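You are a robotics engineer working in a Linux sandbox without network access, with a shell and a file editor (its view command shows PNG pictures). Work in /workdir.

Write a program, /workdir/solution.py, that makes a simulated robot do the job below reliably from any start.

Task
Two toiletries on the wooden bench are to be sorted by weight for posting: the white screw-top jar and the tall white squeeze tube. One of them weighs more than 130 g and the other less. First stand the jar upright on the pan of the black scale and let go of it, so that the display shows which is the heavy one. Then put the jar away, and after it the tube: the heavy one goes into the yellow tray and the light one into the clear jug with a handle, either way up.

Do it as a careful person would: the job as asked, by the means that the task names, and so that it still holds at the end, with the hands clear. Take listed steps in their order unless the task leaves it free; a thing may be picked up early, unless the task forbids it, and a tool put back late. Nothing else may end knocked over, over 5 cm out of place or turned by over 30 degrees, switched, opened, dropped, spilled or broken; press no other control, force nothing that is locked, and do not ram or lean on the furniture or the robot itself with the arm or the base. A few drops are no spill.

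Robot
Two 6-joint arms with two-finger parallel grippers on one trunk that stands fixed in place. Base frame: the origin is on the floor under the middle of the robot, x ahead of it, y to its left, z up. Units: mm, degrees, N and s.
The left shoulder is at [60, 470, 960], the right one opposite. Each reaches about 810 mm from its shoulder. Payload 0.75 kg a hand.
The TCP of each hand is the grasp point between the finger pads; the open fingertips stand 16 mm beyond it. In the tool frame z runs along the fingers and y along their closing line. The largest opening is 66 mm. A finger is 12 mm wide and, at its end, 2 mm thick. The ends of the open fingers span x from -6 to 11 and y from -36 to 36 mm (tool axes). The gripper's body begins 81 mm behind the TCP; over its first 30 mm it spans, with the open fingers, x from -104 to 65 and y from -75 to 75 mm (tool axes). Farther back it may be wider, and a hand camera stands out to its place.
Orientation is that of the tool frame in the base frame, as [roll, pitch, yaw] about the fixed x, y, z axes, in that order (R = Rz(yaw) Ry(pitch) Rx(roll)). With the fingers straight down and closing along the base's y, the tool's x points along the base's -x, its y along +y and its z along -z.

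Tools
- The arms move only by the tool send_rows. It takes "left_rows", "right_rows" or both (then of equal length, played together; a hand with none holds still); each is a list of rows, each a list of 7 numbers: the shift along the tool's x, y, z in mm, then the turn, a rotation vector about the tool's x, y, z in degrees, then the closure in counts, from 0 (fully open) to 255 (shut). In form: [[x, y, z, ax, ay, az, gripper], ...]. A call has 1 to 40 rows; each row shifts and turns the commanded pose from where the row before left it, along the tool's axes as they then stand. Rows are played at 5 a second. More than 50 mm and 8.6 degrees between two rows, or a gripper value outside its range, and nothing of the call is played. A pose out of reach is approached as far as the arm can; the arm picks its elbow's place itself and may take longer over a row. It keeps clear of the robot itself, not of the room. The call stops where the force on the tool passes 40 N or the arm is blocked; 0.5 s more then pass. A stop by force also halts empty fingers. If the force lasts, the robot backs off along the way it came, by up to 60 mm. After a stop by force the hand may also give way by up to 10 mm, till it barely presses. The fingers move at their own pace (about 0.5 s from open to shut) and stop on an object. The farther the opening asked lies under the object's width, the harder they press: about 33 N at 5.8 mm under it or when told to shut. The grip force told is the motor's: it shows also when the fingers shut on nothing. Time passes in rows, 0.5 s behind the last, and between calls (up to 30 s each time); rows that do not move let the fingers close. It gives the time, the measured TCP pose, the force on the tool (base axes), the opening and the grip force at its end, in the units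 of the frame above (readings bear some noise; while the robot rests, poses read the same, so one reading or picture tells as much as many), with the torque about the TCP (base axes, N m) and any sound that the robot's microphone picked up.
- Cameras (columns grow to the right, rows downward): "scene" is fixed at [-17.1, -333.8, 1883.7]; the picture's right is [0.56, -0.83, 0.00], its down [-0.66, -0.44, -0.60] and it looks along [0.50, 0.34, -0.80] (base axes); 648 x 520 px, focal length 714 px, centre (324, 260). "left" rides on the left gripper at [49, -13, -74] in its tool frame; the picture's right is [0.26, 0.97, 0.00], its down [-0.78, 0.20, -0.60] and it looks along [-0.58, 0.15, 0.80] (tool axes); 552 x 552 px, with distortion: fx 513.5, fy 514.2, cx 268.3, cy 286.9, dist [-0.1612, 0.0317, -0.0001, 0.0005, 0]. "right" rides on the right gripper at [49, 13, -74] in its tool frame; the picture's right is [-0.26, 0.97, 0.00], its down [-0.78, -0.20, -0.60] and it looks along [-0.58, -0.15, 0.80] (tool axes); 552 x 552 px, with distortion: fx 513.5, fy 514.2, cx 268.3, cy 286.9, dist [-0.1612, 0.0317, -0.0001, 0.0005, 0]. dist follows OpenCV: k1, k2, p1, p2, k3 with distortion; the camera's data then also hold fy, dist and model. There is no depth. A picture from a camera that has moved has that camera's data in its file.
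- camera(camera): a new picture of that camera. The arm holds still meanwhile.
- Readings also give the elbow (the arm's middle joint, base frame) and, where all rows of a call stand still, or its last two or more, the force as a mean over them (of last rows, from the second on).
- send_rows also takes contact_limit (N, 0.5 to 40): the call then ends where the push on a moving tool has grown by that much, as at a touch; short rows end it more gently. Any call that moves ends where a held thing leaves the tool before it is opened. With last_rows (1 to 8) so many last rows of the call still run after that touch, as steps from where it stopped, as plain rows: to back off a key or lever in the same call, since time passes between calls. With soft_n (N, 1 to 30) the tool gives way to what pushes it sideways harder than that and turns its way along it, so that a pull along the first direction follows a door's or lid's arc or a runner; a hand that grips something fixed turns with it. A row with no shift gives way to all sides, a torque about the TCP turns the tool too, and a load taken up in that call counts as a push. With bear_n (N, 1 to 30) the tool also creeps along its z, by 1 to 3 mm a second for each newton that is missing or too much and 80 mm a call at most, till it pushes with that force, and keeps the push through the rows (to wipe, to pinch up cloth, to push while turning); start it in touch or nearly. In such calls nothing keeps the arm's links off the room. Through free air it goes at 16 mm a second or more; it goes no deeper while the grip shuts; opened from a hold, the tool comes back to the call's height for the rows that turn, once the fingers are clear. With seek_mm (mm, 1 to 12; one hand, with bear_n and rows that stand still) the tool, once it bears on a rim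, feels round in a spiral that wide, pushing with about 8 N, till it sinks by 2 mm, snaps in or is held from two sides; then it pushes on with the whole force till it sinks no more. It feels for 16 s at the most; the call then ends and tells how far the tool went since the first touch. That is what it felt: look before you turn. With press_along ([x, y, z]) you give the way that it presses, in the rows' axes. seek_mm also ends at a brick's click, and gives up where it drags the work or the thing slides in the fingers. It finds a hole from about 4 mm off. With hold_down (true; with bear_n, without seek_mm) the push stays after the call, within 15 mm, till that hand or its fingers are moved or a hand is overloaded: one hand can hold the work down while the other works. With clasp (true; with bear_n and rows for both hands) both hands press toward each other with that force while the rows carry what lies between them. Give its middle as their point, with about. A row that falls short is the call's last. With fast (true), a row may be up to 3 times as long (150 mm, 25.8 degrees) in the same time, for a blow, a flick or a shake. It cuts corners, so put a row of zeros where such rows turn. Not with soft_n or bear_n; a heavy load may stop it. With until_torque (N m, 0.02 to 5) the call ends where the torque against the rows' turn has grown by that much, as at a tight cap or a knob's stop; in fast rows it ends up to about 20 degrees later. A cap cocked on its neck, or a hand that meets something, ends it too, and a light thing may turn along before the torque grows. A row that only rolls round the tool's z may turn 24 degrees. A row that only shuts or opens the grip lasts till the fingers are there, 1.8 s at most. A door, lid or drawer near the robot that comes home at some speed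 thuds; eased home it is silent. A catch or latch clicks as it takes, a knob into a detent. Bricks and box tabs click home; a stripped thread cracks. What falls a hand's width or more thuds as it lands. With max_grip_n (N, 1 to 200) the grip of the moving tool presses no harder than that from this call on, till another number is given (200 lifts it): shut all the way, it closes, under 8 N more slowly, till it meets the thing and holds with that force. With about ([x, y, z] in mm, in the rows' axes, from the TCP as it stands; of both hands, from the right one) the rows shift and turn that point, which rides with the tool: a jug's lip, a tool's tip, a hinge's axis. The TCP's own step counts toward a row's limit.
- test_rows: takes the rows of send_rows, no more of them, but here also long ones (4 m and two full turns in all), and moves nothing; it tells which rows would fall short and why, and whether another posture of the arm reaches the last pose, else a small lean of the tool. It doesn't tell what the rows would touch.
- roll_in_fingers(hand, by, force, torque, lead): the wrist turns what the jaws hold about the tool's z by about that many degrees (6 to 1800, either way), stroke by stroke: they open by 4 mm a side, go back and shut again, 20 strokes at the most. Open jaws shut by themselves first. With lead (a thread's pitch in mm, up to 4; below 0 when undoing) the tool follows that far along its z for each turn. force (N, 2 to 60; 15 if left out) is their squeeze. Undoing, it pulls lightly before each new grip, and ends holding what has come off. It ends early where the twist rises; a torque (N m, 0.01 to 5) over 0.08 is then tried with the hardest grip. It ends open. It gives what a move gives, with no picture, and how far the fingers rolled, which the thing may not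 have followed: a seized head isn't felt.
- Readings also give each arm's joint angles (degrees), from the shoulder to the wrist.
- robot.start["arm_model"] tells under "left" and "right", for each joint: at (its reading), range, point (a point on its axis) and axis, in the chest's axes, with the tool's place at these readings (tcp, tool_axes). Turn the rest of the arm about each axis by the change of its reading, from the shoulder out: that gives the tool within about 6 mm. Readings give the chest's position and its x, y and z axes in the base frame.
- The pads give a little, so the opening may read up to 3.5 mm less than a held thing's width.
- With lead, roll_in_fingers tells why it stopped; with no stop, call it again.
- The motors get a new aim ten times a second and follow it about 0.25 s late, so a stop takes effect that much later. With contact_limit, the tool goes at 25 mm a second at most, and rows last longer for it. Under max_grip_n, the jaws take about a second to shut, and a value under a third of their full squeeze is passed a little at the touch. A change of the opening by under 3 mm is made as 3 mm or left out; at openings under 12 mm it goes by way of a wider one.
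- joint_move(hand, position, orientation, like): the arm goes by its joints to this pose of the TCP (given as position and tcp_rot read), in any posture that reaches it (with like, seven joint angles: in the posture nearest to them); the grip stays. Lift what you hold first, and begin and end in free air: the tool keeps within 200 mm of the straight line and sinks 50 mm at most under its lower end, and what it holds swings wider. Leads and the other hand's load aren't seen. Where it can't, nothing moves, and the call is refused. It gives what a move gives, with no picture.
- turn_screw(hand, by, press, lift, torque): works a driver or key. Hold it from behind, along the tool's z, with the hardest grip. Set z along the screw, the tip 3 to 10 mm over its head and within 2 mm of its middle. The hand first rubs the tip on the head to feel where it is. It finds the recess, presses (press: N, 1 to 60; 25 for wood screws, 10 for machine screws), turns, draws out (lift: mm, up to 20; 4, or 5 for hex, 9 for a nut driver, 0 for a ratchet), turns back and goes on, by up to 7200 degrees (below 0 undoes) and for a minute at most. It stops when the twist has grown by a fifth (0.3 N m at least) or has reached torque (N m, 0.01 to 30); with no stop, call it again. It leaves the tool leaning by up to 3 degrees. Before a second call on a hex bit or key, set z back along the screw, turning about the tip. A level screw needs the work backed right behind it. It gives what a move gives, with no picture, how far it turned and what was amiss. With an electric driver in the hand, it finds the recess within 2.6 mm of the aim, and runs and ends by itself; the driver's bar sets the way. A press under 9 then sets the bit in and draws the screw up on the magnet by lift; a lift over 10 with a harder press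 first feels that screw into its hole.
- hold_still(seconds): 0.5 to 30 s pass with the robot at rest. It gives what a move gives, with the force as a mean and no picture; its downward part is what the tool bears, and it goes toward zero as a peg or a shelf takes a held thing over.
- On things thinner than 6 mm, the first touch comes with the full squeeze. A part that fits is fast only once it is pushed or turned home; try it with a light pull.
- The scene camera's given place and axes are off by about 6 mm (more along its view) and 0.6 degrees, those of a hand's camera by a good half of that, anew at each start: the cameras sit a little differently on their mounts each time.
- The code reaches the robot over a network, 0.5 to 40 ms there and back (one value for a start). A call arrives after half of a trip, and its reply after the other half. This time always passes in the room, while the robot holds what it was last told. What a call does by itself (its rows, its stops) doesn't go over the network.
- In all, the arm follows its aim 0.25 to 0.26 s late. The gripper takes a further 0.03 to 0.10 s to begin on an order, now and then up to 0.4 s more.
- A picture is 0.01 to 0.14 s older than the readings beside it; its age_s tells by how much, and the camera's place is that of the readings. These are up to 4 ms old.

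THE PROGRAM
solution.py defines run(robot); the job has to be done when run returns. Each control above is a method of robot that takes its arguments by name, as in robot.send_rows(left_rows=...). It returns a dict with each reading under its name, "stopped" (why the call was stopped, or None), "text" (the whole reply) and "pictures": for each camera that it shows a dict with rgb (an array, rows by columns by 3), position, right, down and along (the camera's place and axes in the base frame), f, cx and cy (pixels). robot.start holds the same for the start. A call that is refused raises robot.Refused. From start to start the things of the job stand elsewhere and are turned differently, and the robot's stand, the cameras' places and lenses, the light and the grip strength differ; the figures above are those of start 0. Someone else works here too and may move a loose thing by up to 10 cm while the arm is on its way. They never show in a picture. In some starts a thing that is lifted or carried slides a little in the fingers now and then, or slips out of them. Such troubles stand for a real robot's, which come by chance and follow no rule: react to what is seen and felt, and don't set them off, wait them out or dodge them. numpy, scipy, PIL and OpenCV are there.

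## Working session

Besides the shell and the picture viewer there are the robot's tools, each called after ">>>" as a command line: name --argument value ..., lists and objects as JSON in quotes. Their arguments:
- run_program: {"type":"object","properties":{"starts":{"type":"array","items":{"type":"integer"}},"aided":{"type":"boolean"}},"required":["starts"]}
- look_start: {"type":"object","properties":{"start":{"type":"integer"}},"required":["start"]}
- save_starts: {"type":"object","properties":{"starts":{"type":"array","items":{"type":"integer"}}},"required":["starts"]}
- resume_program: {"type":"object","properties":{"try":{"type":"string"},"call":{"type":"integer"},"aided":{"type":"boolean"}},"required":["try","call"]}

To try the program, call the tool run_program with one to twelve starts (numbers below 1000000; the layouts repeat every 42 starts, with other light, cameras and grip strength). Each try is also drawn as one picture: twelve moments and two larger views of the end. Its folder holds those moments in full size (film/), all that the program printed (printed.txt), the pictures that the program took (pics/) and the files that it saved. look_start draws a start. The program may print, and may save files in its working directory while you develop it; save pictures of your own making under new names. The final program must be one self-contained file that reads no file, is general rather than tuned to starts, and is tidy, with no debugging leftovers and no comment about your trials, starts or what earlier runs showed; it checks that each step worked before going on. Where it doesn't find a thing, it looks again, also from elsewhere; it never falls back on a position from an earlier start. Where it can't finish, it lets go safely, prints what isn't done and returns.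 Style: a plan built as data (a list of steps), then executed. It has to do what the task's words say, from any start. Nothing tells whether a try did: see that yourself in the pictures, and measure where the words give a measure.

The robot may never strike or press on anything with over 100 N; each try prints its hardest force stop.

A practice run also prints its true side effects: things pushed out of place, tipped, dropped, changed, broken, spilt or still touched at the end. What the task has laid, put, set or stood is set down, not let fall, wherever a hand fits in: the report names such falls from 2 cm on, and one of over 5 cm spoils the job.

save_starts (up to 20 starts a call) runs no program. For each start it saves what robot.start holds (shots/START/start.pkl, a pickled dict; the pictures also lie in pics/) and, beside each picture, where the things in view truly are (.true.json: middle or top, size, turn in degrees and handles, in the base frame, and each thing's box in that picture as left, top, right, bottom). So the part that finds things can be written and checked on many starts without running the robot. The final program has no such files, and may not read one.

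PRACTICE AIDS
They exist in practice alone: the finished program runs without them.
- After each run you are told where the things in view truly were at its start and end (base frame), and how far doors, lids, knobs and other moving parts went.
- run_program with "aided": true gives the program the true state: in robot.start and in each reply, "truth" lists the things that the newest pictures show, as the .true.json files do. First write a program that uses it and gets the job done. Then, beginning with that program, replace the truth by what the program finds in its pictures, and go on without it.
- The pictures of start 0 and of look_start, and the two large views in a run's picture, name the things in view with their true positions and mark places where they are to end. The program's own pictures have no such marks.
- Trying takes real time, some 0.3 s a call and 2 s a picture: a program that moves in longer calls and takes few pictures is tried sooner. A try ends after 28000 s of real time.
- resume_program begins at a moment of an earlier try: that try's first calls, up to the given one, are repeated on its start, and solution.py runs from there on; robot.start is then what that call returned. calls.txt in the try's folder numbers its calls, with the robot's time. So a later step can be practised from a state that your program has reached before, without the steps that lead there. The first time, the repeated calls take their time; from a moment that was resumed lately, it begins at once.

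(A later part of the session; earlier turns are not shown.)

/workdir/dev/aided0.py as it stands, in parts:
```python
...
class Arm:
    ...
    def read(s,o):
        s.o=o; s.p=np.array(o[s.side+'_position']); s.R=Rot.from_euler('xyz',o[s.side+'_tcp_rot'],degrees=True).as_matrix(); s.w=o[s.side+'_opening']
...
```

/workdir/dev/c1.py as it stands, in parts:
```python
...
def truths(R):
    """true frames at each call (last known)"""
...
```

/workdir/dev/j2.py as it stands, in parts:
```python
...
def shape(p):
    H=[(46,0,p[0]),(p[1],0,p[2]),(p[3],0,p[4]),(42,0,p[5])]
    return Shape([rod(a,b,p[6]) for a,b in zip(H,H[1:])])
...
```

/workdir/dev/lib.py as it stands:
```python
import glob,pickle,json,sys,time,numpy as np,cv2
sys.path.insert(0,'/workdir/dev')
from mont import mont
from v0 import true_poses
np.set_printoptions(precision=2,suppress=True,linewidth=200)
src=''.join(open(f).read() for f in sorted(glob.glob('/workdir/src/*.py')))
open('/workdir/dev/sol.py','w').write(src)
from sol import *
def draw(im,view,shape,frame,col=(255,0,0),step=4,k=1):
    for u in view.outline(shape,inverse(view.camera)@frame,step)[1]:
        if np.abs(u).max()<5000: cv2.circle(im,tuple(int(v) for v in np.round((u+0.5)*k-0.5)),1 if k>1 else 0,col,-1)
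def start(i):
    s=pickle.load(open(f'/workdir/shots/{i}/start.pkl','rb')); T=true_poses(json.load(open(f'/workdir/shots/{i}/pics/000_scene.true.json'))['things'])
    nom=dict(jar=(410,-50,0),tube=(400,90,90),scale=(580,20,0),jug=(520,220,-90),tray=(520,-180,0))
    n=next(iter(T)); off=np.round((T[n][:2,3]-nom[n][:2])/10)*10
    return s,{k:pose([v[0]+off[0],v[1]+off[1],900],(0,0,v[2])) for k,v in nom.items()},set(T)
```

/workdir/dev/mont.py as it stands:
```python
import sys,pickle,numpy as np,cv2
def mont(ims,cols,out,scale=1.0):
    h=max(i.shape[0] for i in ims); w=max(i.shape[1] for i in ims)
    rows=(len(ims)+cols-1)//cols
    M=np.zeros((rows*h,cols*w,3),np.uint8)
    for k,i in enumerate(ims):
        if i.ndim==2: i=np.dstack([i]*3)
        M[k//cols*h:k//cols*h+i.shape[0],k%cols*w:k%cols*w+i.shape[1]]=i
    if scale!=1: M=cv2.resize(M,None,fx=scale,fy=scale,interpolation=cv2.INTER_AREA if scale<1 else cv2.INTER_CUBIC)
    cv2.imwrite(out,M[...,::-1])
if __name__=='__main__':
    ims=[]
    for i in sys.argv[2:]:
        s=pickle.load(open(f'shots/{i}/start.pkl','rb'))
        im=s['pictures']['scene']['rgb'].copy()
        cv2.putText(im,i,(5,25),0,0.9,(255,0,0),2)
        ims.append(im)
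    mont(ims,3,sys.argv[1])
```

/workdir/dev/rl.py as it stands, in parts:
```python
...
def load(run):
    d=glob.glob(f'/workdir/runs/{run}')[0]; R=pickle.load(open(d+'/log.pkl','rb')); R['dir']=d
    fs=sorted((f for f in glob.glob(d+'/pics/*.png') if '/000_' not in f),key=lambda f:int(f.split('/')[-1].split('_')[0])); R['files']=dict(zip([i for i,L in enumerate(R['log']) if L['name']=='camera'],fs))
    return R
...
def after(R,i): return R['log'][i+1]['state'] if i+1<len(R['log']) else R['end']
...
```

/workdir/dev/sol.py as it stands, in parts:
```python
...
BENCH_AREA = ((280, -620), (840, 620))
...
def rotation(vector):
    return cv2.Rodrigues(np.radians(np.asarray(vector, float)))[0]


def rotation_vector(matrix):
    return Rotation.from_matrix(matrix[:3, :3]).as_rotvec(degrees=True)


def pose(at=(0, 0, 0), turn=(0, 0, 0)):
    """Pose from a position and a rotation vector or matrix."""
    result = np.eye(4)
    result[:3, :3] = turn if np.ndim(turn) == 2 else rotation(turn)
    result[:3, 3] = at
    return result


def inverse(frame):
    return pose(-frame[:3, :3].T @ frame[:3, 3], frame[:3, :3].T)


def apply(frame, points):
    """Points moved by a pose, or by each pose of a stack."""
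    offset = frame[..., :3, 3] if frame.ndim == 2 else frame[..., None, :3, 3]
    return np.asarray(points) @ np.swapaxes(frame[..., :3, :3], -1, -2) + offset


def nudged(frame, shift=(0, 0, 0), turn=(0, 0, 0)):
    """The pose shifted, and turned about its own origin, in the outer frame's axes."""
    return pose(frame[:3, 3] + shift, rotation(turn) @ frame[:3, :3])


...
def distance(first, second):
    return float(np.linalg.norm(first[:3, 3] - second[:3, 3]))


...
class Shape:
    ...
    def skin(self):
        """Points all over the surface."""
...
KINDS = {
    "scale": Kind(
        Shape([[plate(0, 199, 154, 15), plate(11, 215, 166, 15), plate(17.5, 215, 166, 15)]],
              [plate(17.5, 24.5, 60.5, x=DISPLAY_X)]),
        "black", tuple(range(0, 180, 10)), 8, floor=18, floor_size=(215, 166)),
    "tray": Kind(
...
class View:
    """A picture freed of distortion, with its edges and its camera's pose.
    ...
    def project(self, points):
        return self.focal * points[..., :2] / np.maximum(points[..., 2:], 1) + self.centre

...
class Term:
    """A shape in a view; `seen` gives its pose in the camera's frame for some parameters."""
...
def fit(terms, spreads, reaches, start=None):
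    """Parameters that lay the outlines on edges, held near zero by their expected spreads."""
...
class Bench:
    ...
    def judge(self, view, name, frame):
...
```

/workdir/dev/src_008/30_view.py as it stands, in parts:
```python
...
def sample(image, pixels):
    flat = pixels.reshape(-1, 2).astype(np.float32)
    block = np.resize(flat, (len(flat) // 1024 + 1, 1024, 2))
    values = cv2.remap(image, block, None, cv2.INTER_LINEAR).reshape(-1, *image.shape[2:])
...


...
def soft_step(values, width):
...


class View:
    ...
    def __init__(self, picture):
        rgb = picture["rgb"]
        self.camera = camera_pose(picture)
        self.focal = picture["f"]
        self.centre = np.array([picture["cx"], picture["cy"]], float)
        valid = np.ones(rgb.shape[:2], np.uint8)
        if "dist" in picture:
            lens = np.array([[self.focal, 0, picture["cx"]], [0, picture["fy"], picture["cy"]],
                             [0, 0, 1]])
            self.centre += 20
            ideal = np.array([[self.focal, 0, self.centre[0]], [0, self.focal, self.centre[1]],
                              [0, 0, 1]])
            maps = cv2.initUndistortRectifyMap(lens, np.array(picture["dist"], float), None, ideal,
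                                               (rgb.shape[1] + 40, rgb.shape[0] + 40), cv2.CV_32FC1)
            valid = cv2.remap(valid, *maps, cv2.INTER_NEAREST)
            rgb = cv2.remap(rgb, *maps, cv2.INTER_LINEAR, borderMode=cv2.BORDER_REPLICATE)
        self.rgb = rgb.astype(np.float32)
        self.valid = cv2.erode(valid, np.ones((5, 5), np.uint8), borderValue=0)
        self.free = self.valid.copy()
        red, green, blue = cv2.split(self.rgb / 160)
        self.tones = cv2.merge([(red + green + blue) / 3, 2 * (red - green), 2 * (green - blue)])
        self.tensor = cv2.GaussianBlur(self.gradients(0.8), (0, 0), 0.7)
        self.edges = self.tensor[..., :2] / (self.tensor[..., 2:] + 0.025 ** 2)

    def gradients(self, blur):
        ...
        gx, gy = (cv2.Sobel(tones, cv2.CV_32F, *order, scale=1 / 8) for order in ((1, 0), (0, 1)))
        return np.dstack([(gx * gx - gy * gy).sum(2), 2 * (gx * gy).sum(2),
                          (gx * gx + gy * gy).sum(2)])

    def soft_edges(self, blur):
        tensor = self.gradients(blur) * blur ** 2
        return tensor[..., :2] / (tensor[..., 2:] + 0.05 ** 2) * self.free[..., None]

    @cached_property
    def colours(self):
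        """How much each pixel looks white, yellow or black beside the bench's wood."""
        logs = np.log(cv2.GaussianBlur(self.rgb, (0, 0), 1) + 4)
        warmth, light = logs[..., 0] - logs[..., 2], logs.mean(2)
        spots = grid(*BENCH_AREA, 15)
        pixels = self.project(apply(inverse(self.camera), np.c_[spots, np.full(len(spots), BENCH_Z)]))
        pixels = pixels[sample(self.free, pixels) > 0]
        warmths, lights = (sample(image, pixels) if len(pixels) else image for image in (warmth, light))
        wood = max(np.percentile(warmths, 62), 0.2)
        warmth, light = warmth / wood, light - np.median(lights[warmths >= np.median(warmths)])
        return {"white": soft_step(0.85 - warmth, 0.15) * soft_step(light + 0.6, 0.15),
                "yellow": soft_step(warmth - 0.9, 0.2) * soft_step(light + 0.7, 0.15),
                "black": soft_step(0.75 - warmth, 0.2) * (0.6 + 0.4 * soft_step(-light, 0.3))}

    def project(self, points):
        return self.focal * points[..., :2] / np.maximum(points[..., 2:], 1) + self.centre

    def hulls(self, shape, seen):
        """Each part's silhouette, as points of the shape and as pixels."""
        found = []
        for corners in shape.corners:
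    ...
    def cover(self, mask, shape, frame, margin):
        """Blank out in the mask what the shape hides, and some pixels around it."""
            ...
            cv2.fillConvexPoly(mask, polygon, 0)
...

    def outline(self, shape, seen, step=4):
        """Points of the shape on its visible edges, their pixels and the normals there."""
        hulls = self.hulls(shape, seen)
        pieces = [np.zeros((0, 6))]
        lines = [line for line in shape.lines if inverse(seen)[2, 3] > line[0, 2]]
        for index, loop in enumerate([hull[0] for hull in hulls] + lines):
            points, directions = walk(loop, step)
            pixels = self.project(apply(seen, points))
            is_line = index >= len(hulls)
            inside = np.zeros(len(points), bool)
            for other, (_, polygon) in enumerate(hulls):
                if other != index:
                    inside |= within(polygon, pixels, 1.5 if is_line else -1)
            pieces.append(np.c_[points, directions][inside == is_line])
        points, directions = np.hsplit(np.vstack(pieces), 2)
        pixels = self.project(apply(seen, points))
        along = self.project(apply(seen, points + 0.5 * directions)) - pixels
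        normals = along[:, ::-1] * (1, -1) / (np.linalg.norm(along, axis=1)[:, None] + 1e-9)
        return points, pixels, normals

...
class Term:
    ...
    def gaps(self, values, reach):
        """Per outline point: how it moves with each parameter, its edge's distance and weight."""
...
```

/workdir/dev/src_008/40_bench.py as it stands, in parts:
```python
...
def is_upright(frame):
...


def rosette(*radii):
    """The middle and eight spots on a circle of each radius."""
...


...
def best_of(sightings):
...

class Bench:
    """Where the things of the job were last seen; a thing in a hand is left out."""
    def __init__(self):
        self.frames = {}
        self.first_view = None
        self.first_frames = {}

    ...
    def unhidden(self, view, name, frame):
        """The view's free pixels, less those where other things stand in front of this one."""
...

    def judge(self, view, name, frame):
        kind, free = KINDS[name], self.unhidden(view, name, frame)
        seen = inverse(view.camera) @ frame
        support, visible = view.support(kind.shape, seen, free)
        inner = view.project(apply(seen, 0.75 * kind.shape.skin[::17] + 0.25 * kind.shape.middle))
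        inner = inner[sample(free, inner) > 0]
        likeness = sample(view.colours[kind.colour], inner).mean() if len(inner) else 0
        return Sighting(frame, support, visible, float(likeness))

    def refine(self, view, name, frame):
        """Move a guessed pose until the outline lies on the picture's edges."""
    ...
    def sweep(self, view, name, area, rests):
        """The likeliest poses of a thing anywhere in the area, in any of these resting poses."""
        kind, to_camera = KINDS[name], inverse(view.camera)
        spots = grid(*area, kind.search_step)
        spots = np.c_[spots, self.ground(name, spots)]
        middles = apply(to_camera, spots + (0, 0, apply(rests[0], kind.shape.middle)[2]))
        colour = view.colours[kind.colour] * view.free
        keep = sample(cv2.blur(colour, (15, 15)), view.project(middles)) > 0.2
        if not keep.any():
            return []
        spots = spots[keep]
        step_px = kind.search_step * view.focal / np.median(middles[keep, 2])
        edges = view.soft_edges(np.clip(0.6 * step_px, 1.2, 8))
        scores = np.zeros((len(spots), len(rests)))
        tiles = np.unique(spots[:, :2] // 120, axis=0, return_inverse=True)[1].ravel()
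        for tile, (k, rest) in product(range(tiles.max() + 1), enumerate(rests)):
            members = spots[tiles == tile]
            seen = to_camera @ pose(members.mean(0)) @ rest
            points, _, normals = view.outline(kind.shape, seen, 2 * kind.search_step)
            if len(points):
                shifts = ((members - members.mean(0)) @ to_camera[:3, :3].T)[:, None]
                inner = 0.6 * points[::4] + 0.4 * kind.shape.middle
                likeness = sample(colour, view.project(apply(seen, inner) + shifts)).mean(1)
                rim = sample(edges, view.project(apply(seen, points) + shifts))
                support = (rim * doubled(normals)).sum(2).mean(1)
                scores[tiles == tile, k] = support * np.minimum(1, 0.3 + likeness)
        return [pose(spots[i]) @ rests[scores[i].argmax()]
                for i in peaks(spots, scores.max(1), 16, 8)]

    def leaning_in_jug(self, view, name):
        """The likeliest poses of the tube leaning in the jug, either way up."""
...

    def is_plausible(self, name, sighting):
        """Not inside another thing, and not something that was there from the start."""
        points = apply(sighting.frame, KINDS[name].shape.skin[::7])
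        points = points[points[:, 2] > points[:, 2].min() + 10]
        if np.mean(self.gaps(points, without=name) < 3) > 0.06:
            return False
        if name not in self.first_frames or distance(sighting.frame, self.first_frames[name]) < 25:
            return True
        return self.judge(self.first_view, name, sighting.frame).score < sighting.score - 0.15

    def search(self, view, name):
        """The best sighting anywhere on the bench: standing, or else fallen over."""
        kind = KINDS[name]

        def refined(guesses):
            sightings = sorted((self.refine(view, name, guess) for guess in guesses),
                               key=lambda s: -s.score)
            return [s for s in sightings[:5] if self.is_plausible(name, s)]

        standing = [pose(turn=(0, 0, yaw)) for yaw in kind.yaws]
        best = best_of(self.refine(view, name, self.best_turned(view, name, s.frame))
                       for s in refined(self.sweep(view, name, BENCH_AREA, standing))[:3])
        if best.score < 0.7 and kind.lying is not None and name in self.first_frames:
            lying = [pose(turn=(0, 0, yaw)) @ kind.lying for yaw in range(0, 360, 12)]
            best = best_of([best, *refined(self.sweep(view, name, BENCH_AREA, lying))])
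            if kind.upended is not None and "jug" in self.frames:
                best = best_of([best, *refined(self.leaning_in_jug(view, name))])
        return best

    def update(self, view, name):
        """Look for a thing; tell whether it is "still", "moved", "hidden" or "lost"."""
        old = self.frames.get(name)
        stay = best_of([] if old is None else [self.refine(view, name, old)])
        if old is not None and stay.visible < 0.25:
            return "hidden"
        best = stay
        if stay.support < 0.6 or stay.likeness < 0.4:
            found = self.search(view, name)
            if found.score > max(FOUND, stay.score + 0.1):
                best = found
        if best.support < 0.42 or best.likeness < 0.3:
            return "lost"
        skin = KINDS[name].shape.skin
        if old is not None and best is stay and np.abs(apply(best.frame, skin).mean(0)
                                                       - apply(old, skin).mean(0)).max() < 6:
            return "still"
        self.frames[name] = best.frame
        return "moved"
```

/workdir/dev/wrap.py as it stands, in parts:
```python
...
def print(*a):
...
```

View /workdir/dev/m1.png

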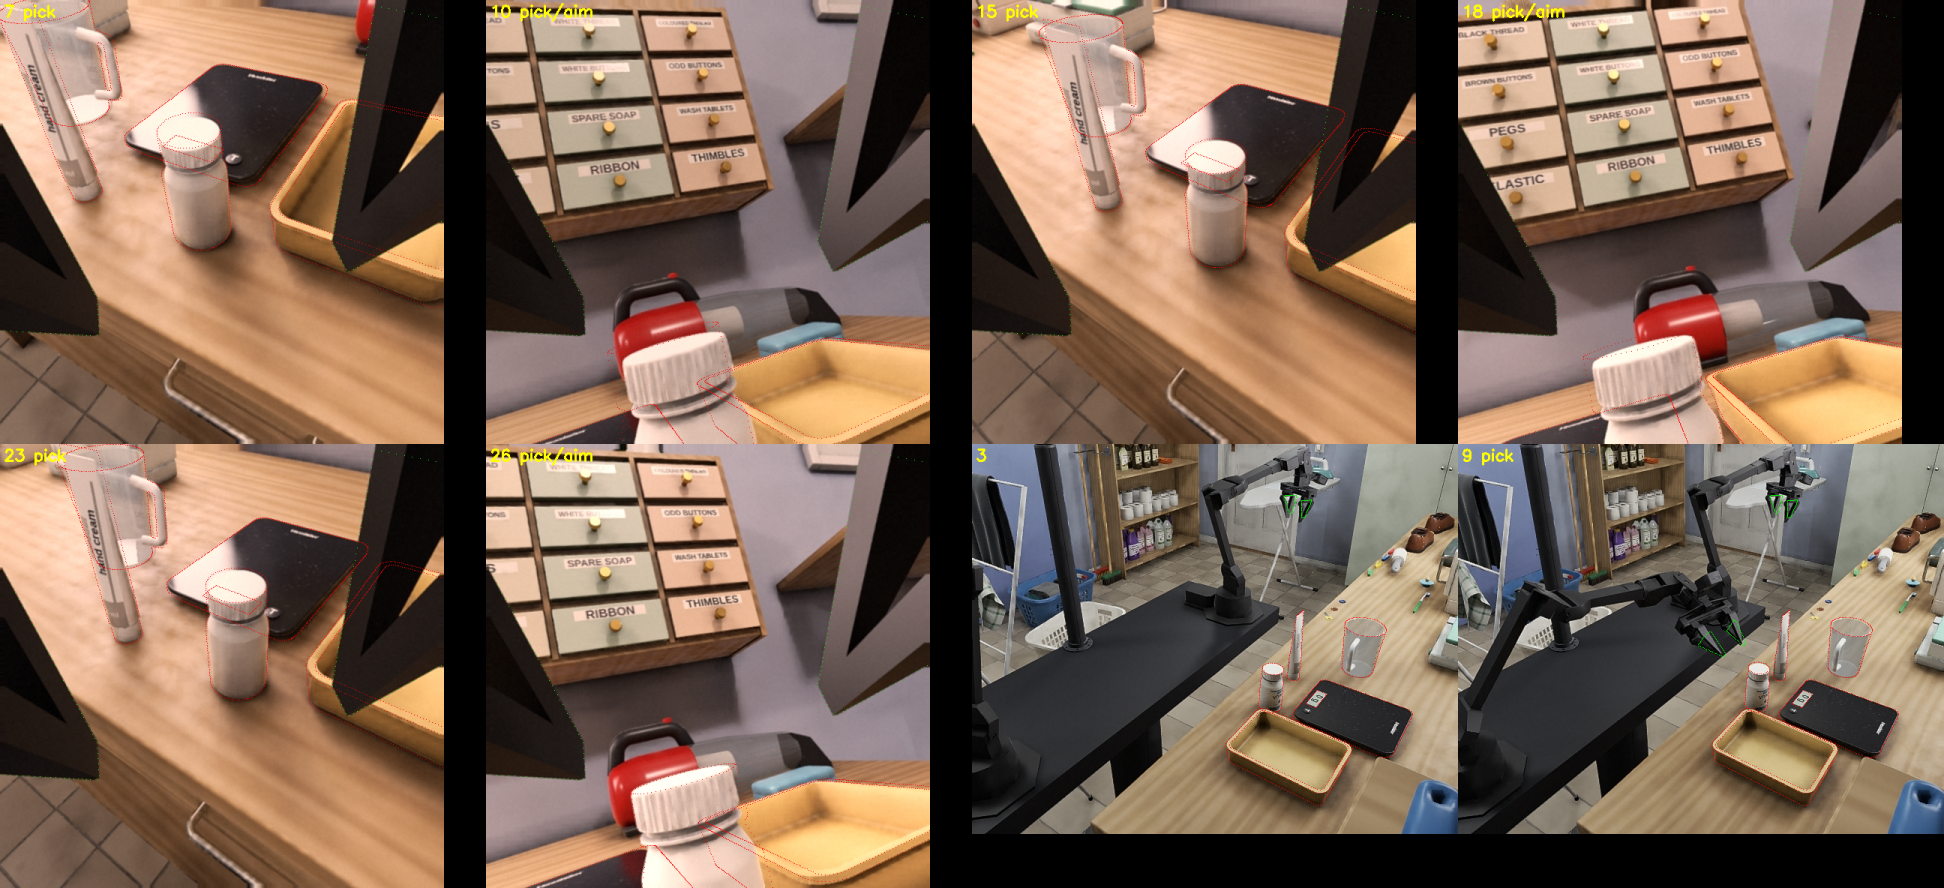

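```bash
cd /workdir && python3 - <<'P'
s=open('src/40_bench.py').read()
s=s.replace('''    def update(self, view, name):''','''    def adjust(self, views, spreads):
        """Fit the cameras' poses and the places of all standing things together.

        The known sizes of the things show how far off and how steeply each camera looks.
        """
        names = [name for name, frame in self.frames.items() if is_upright(frame)]

        def camera(k, x):
            return nudged(views[k].camera, *x[6 * k:6 * k + 6].reshape(2, 3))

        def placed(name, x):
            east, north, yaw = x[6 * len(views):].reshape(-1, 3)[names.index(name)]
            return nudged(self.frames[name], (east, north, 0), (0, 0, yaw))

        def term(k, name):
            return Term(views[k], KINDS[name].shape, lambda x: inverse(camera(k, x)) @ placed(name, x),
                        self.unhidden(views[k], name, self.frames[name]))

        terms = [term(k, name) for k, name in product(range(len(views)), names)]
        x = fit(terms, np.r_[np.ravel(spreads), np.tile((25, 25, 10), len(names))], (4, 3, 3, 2, 2, 2))
        self.frames.update({name: placed(name, x) for name in names})
        for k, view in enumerate(views):
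            view.camera = camera(k, x)

    def update(self, view, name):''')
open('src/40_bench.py','w').write(s)
P
cat > dev/f3.py <<'P'
from lib import *
import os
a,b_=int(sys.argv[1]),int(sys.argv[2]); rows=[]
def errs(b,T):
    ns=[n for n in b.frames if distance(b.frames[n],T[n])<60]
    P=np.array([b.frames[n][:2,3] for n in ns]); Q=np.array([T[n][:2,3] for n in ns]); k=[n!='tube' for n in ns]
    p,q=P[k].mean(0),Q[k].mean(0); H=(P[k]-p).T@(Q[k]-q); th=np.arctan2(H[0,1]-H[1,0],H[0,0]+H[1,1]); Rm=rotation((0,0,np.degrees(th)))[:2,:2]
    e=dict(zip(ns,np.linalg.norm((P-p)@Rm.T+q-Q,axis=1))); 
    return [np.linalg.norm(p-q),abs(np.degrees(th))]+[e.get(n,np.nan) for n in KINDS]+[abs(rotation_vector(b.frames['jug']@inverse(T['jug']))[2]) if 'jug' in ns else np.nan]
for i in range(a,b_):
    s,T,vis=start(i); v=View(s['pictures']['scene']); b=Bench(); f=f'/tmp/found{i}.pkl'
    if os.path.exists(f) and len(sys.argv)<4: b.frames=pickle.load(open(f,'rb'))
    else:
        for n in KINDS: b.update(v,n)
        pickle.dump(b.frames,open(f,'wb'))
    bad=[n for n in KINDS if n in vis and (n not in b.frames or distance(b.frames[n],T[n])>=60)]+['!'+n for n in b.frames if n not in vis and distance(b.frames[n],T[n])>=60]
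    if bad: print(i,'bad',bad)
    e0=errs(b,T); b.adjust([v],[(6,6,6,.6,.6,.6)]); rows.append((e0,errs(b,T)))
pickle.dump(rows,open(f'/tmp/f3_{a}.pkl','wb'))
P
cat > dev/f3s.py <<'P'
import pickle,numpy as np
np.set_printoptions(precision=1,suppress=True,linewidth=200)
r=np.array(sum((pickle.load(open(f'/tmp/f3_{k}.pkl','rb')) for k in (0,30)),[]))
print('      off yaw scale tray jug jar tube jugyaw')
for k in (0,1):
    for q in (50,90,100): print(k,q,np.nanpercentile(r[:,k],q,axis=0))
print('jug yaw bad',np.where(r[:,1,-1]>15)[0])
P
cd dev; export OMP_NUM_THREADS=1; time (python3 f3.py 0 30 & sleep 3; python3 f3.py 30 60; wait); python3 f3s.py
```

```text
22 bad ['tube']
      off yaw scale tray jug jar tube jugyaw
0 50 [9.1 0.3 0.8 1.3 1.6 1.  1.5 1.2]
0 90 [18.3  0.7  2.2  4.1  4.2  2.1  4.3 21. ]
0 100 [ 28.9   0.9   3.9   7.1   8.4   5.7  36.  170. ]
1 50 [9.  0.2 0.7 0.6 0.5 0.6 0.8 1.1]
1 90 [13.9  0.5  2.3  2.6  1.4  1.2  1.5 22.7]
1 100 [ 21.4   0.7   2.8   6.    2.5   2.1  13.3 167.3]
jug yaw bad [ 5  9 12 13 33 35 39 41]
real	1m55.359s
user	3m41.519s
sys	0m0.377s
```

```bash
cd /workdir/dev; cat > f4.py <<'P'
from lib import *
r=np.array(sum((pickle.load(open(f'/tmp/f3_{k}.pkl','rb')) for k in (0,30)),[]))
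ids=list(map(int,sys.argv[1:])) or [22,*np.argsort(-np.nan_to_num(r[:,1,3]))[:3],5,9,33,np.nanargmax(r[:,1,6])]
ims=[]
for i in ids:
    s,T,vis=start(i); v=View(s['pictures']['scene']); b=Bench(); b.frames=pickle.load(open(f'/tmp/found{i}.pkl','rb')); b.adjust([v],[(6,6,6,.6,.6,.6)])
    im=cv2.resize(s['pictures']['scene']['rgb'],None,fx=2,fy=2,interpolation=cv2.INTER_CUBIC)
    for n,f in b.frames.items(): draw(im,v,KINDS[n].shape,f,(255,0,0),k=2,step=9)
    c=(2*v.project(apply(inverse(v.camera),[[500,20,950]]))[0]).astype(int); c=np.clip(c,230,(1296-230,1040-230))
    im=im[c[1]-230:c[1]+230,c[0]-230:c[0]+230].copy(); cv2.putText(im,str(i),(5,25),0,0.9,(255,0,0),2); ims.append(im)
    print(i,r[i,1],vis,{n:round(b.judge(v,n,f).score,2) for n,f in b.frames.items()},b.frames.get('tube',np.eye(4))[:2,3])
mont(ims,4,'/workdir/dev/m1.png')
P
python3 f4.py
```

```text
22 [13.41  0.14  0.91  0.37  0.7   1.2    nan  0.22] {'scale', 'jug', 'tube', 'jar', 'tray'} {'scale': 0.82, 'tray': 0.83, 'jug': 0.69, 'jar': 0.64, 'tube': 0.65} [502.64 -52.82]
21 [3.35 0.23 1.98 6.02 2.49 1.58 1.01 4.51] {'scale', 'jug', 'tube', 'jar', 'tray'} {'scale': 0.85, 'tray': 0.61, 'jug': 0.76, 'jar': 0.75, 'tube': 0.75} [397.72  38.05]
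34 [13.51  0.08  2.67  2.96  2.33  2.05  9.27 11.2 ] {'scale', 'jug', 'tube', 'jar', 'tray'} {'scale': 0.85, 'tray': 0.8, 'jug': 0.8, 'jar': 0.73, 'tube': 0.83} [392.99  69.9 ]
48 [10.65  0.62  2.84  2.93  2.14  2.1   0.85 12.21] {'scale', 'jug', 'tube', 'jar', 'tray'} {'scale': 0.86, 'tray': 0.79, 'jug': 0.8, 'jar': 0.72, 'tube': 0.78} [401.81  81.11]
5 [ 8.1   0.45  0.27  1.03  1.33  0.52  0.68 31.66] {'scale', 'jug', 'tube', 'jar', 'tray'} {'scale': 0.86, 'tray': 0.81, 'jug': 0.8, 'jar': 0.87, 'tube': 0.9} [393.63  85.62]
9 [ 5.2   0.27  1.03  0.66  0.2   0.77  0.95 15.56] {'scale', 'jug', 'tube', 'jar', 'tray'} {'scale': 0.79, 'tray': 0.82, 'jug': 0.79, 'jar': 0.77, 'tube': 0.73} [393.83  89.74]
33 [ 3.87  0.16  1.12  1.03  0.53  0.72  0.97 32.25] {'scale', 'jug', 'tube', 'jar', 'tray'} {'scale': 0.86, 'tray': 0.8, 'jug': 0.8, 'jar': 0.75, 'tube': 0.79} [396.16  89.11]
38 [ 4.71  0.13  1.28  1.21  0.38  0.13 13.32  3.97] {'scale', 'jug', 'tube', 'jar', 'tray'} {'scale': 0.87, 'tray': 0.82, 'jug': 0.74, 'jar': 0.77, 'tube': 0.8} [397.49  80.63]
```

View /workdir/dev/m1.png

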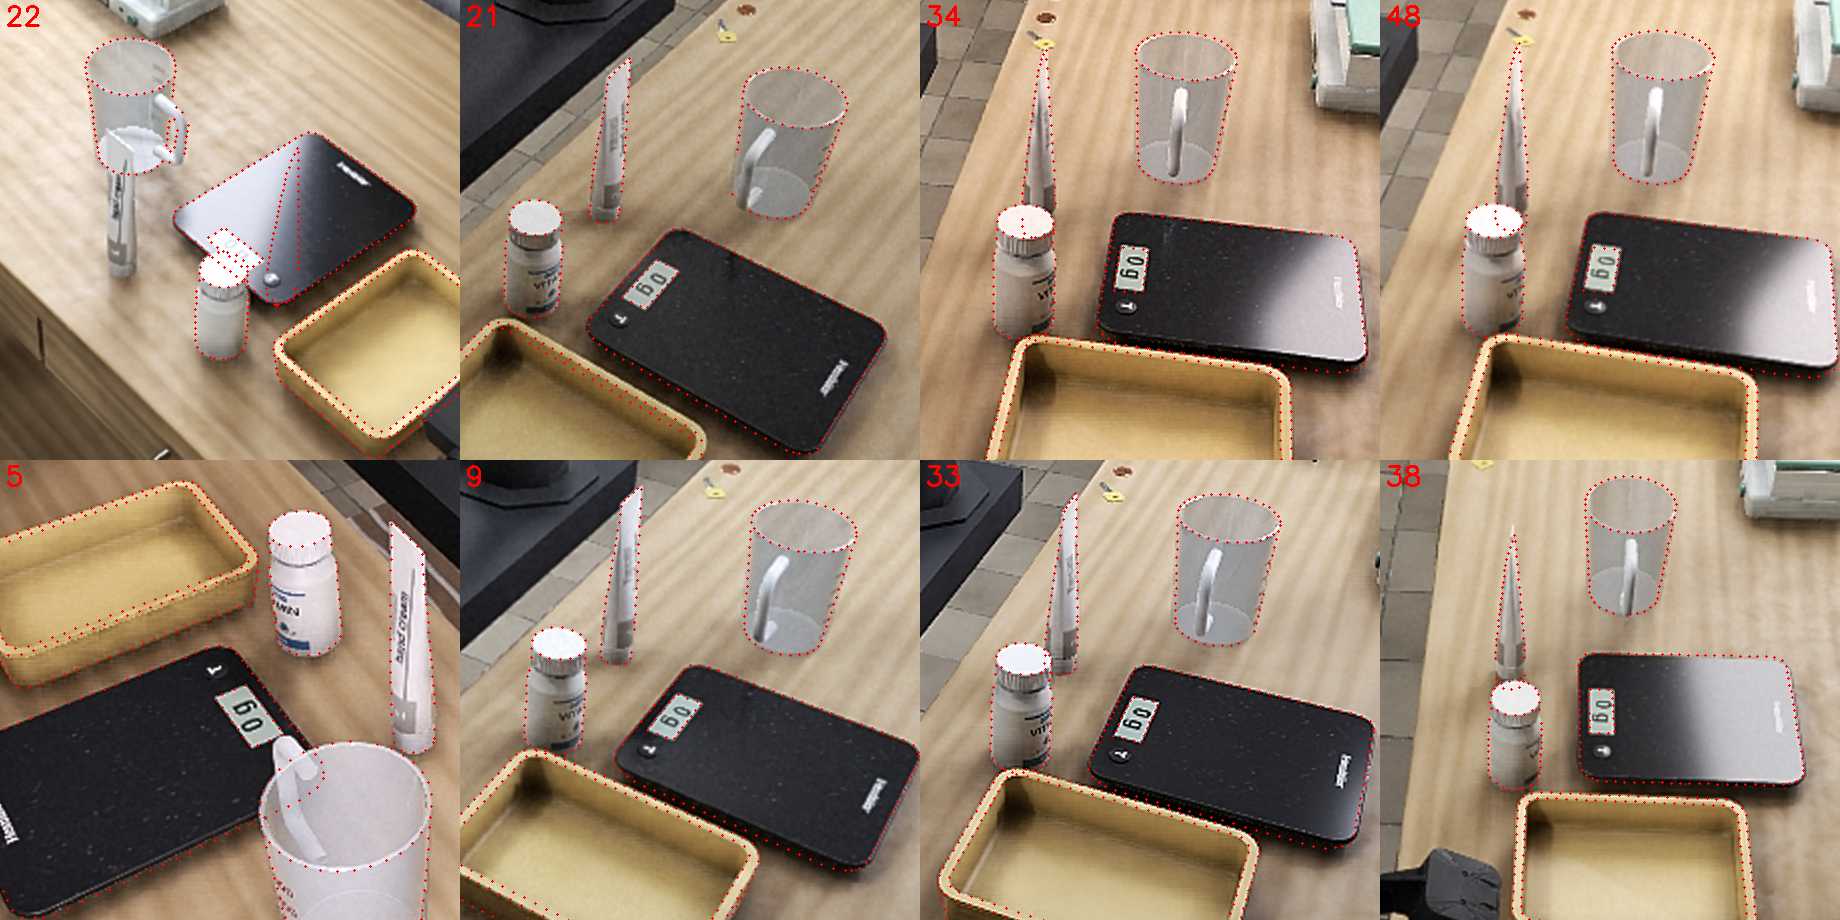

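```bash
cd /workdir && python3 - <<'P'
s=open('src/30_view.py').read()
s=s.replace('''        self.edges = self.tensor[..., :2] / (self.tensor[..., 2:] + 0.025 ** 2)
''','''        # A broad slope of brightness, such as glare, is no edge.
        glare = cv2.erode(self.tensor[..., 2], np.ones((11, 11), np.uint8))[..., None]
        self.edges = self.tensor[..., :2] / (self.tensor[..., 2:] + 4 * glare + 0.025 ** 2)
''')
s=s.replace('''                if other != index:
''','''                if other != index and (is_line or other or not shape.hollow):
''')
open('src/30_view.py','w').write(s)
s=open('src/40_bench.py').read()
s=s.replace('''                best = best_of([best, *refined(self.leaning_in_jug(view, name))])
        return best
''','''                best = best_of([best, *refined(self.leaning_in_jug(view, name))])
        nearby = [] if best.frame is None else [nudged(best.frame, shift) for shift in rosette(6)]
        return best_of([best, *refined(nearby)])
''')
open('src/40_bench.py','w').write(s)
P
cd dev; export OMP_NUM_THREADS=1; time (python3 f3.py 0 30 new & sleep 3; python3 f3.py 30 60 new; wait); python3 f3s.py
python3 - <<'P'
from c1 import *
R=load('009_start9'); T=truths(R); c,v,st=view(R,111); b=Bench(); b.frames=dict(R['log'][111]['state']['frames'])
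v0=view(R,2)[1]; b.first_view=v0; b.first_frames=after(R,2)['frames']
k=KINDS['tube']; lying=[pose(turn=(0,0,y))@k.lying for y in range(0,360,12)]
im=cv2.resize(v.rgb.astype(np.uint8),None,fx=2,fy=2)
for g in b.sweep(v,'tube',BENCH_AREA,lying):
    s=b.refine(v,'tube',g); print(apply(s.frame,(0,0,90)).round(),s.frame[:3,2],round(s.support,2),round(s.visible,2),round(s.likeness,2),round(s.score,2),b.is_plausible('tube',s),round(b.judge(v0,'tube',s.frame).score,2)); draw(im,v,k.shape,s.frame,k=2,step=8)
print(T[111]['tube'][1:]); cv2.imwrite('m1.png',im[300:900,200:1000,::-1])
P
```

```text
23 bad ['jug']
50 bad ['tube']
      off yaw scale tray jug jar tube jugyaw
0 50 [9.1 0.2 0.8 1.1 1.6 0.9 1.3 0.5]
0 90 [18.3  0.7  1.7  4.   4.3  2.1  7.6  1.1]
0 100 [28.8  0.9  3.6  6.7  8.5  5.5 26.5  1.9]
1 50 [9.  0.2 0.5 0.6 0.6 0.6 0.8 0.4]
1 90 [13.8  0.5  2.3  2.2  1.3  1.1  1.5  1. ]
1 100 [21.4  0.7  2.9  3.   2.3  2.1 16.2  1.5]
jug yaw bad []
[288. 174. 909.] [-0.08  0.99 -0.11] 0.58 1.0 1.0 0.58 False 0.55
[287. 263. 909.] [-0.08  0.99 -0.1 ] 0.49 1.0 1.0 0.49 True 0.27
[287. 291. 909.] [-0.07  0.99 -0.09] 0.4 1.0 1.0 0.4 True 0.24
[ 290. -110.  909.] [-0.07  0.99 -0.1 ] 0.54 1.0 1.0 0.54 False 0.53
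[288. 239. 909.] [-0.07  0.99 -0.09] 0.41 1.0 1.0 0.41 True 0.22
[289.  90. 909.] [-0.07  0.99 -0.08] 0.51 1.0 1.0 0.51 False 0.51
[288. 214. 909.] [-0.07  0.99 -0.09] 0.41 1.0 1.0 0.41 False 0.29
[290.   4. 909.] [-0.09  0.99 -0.12] 0.58 1.0 1.0 0.58 False 0.56
(94, array([416.,  89., 910.]))
real	1m56.620s
user	3m47.630s
sys	0m0.303s
```

View /workdir/dev/m1.png

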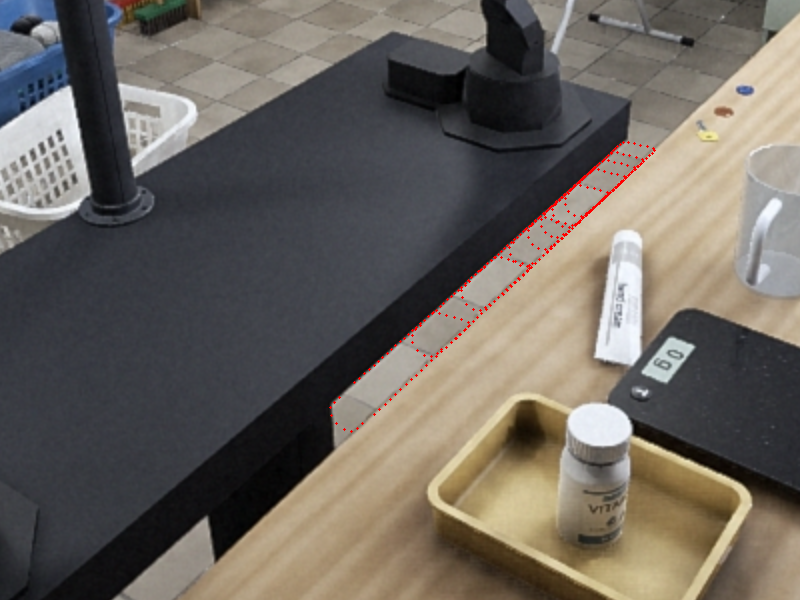

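```bash
cd /workdir && python3 - <<'P'
s=open('src/30_view.py').read()
s=s.replace('''        self.free = self.valid.copy()
''','''        self.free = self.valid.copy()
        self.changed = None
''')
s=s.replace('''    @cached_property
    def colours(self):
        """How much each pixel looks white, yellow or black beside the bench's wood."""
        logs = np.log(cv2.GaussianBlur(self.rgb, (0, 0), 1) + 4)
        warmth, light = logs[..., 0] - logs[..., 2], logs.mean(2)
''','''    @cached_property
    def logs(self):
        return np.log(cv2.GaussianBlur(self.rgb, (0, 0), 1) + 4)

    def compare_with(self, earlier):
        """Note how much each pixel differs from an earlier picture of the same fixed camera."""
        change = cv2.blur(self.logs - earlier.logs, (3, 3))
        self.changed = soft_step(np.abs(change - np.median(change, (0, 1))).max(2) - 0.09, 0.03)

    @cached_property
    def colours(self):
        """How much each pixel looks white, yellow or black beside the bench's wood."""
        warmth, light = self.logs[..., 0] - self.logs[..., 2], self.logs.mean(2)
''')
open('src/30_view.py','w').write(s)
s=open('src/40_bench.py').read()
s=s.replace('''        self.first_view = None
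''','')
s=s.replace('''    def judge(self, view, name, frame):''','''    def likeness(self, view, name):
        """How much each pixel looks like the thing; what has not changed elsewhere does not."""
        colour = view.colours[KINDS[name].colour]
        if view.changed is None or name not in self.first_frames:
            return colour
        unchanged = 1 - view.changed
        view.cover(unchanged, KINDS[name].shape, self.first_frames[name], 2)
        return colour * (1 - unchanged)

    def judge(self, view, name, frame):''')
s=s.replace("likeness = sample(view.colours[kind.colour], inner).mean()","likeness = sample(self.likeness(view, name), inner).mean()")
s=s.replace("colour = view.colours[kind.colour] * view.free","colour = self.likeness(view, name) * view.free")
a=s.index("    def is_plausible"); b=s.index("    def search")
s=s[:a]+'''    def collides(self, name, frame):
        points = apply(frame, KINDS[name].shape.skin[::7])
        points = points[points[:, 2] > points[:, 2].min() + 10]
        return np.mean(self.gaps(points, without=name) < 3) > 0.06

'''+s[b:]
s=s.replace("if self.is_plausible(name, s)]","if not self.collides(name, s.frame)]")
open('src/40_bench.py','w').write(s)
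P
cd dev; python3 - <<'P'
from c1 import *
R=load('009_start9'); T=truths(R); c,v,st=view(R,111); b=Bench(); b.frames=dict(R['log'][111]['state']['frames'])
v0=view(R,2)[1]; b.first_frames=after(R,2)['frames']; v.compare_with(v0)
t=time.time(); print(b.update(v,'tube'),time.time()-t); s=b.judge(v,'tube',b.frames['tube']); print(apply(s.frame,(0,0,90)).round(),s.frame[:3,2],s.support,s.likeness)
im=cv2.resize(v.rgb.astype(np.uint8),None,fx=2,fy=2); draw(im,v,KINDS['tube'].shape,s.frame,k=2,step=8)
cv2.imwrite('m2.png',np.hstack([im[400:800,600:1000,::-1],cv2.resize(np.dstack([v.changed*255]*3).astype(np.uint8),(500,400))]))
P
python3 f4.py 23 50 22; python3 -c "
import cv2,numpy as np
a=cv2.imread('m1.png');b=cv2.imread('m2.png');w=max(a.shape[1],b.shape[1])
cv2.imwrite('m1.png',np.vstack([np.pad(x,((0,0),(0,w-x.shape[1]),(0,0))) for x in (a,b)])[:,:1400])"
```

```text
moved 1.2479944229125977
[407.  88. 909.] [ 0.41 -0.91 -0.07] 0.8703678904164589 0.9999949932098389
23 [14.27  0.29  0.26  0.45   nan  0.56  0.13   nan] {'scale', 'tray', 'jug', 'jar', 'tube'} {'scale': 0.7, 'tray': 0.69, 'jar': 0.84, 'tube': 0.84} [413.02 142.58]
50 [7.25 0.06 1.61 1.08 0.68 1.06  nan 0.5 ] {'scale', 'tray', 'jug', 'jar', 'tube'} {'scale': 0.76, 'tray': 0.67, 'jug': 0.6, 'jar': 0.64} [0. 0.]
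22 [13.42  0.29  1.    0.81  1.39  1.55  0.76  0.46] {'scale', 'tray', 'jug', 'jar', 'tube'} {'scale': 0.82, 'tray': 0.75, 'jug': 0.66, 'jar': 0.55, 'tube': 0.53} [413.36  92.66]
```

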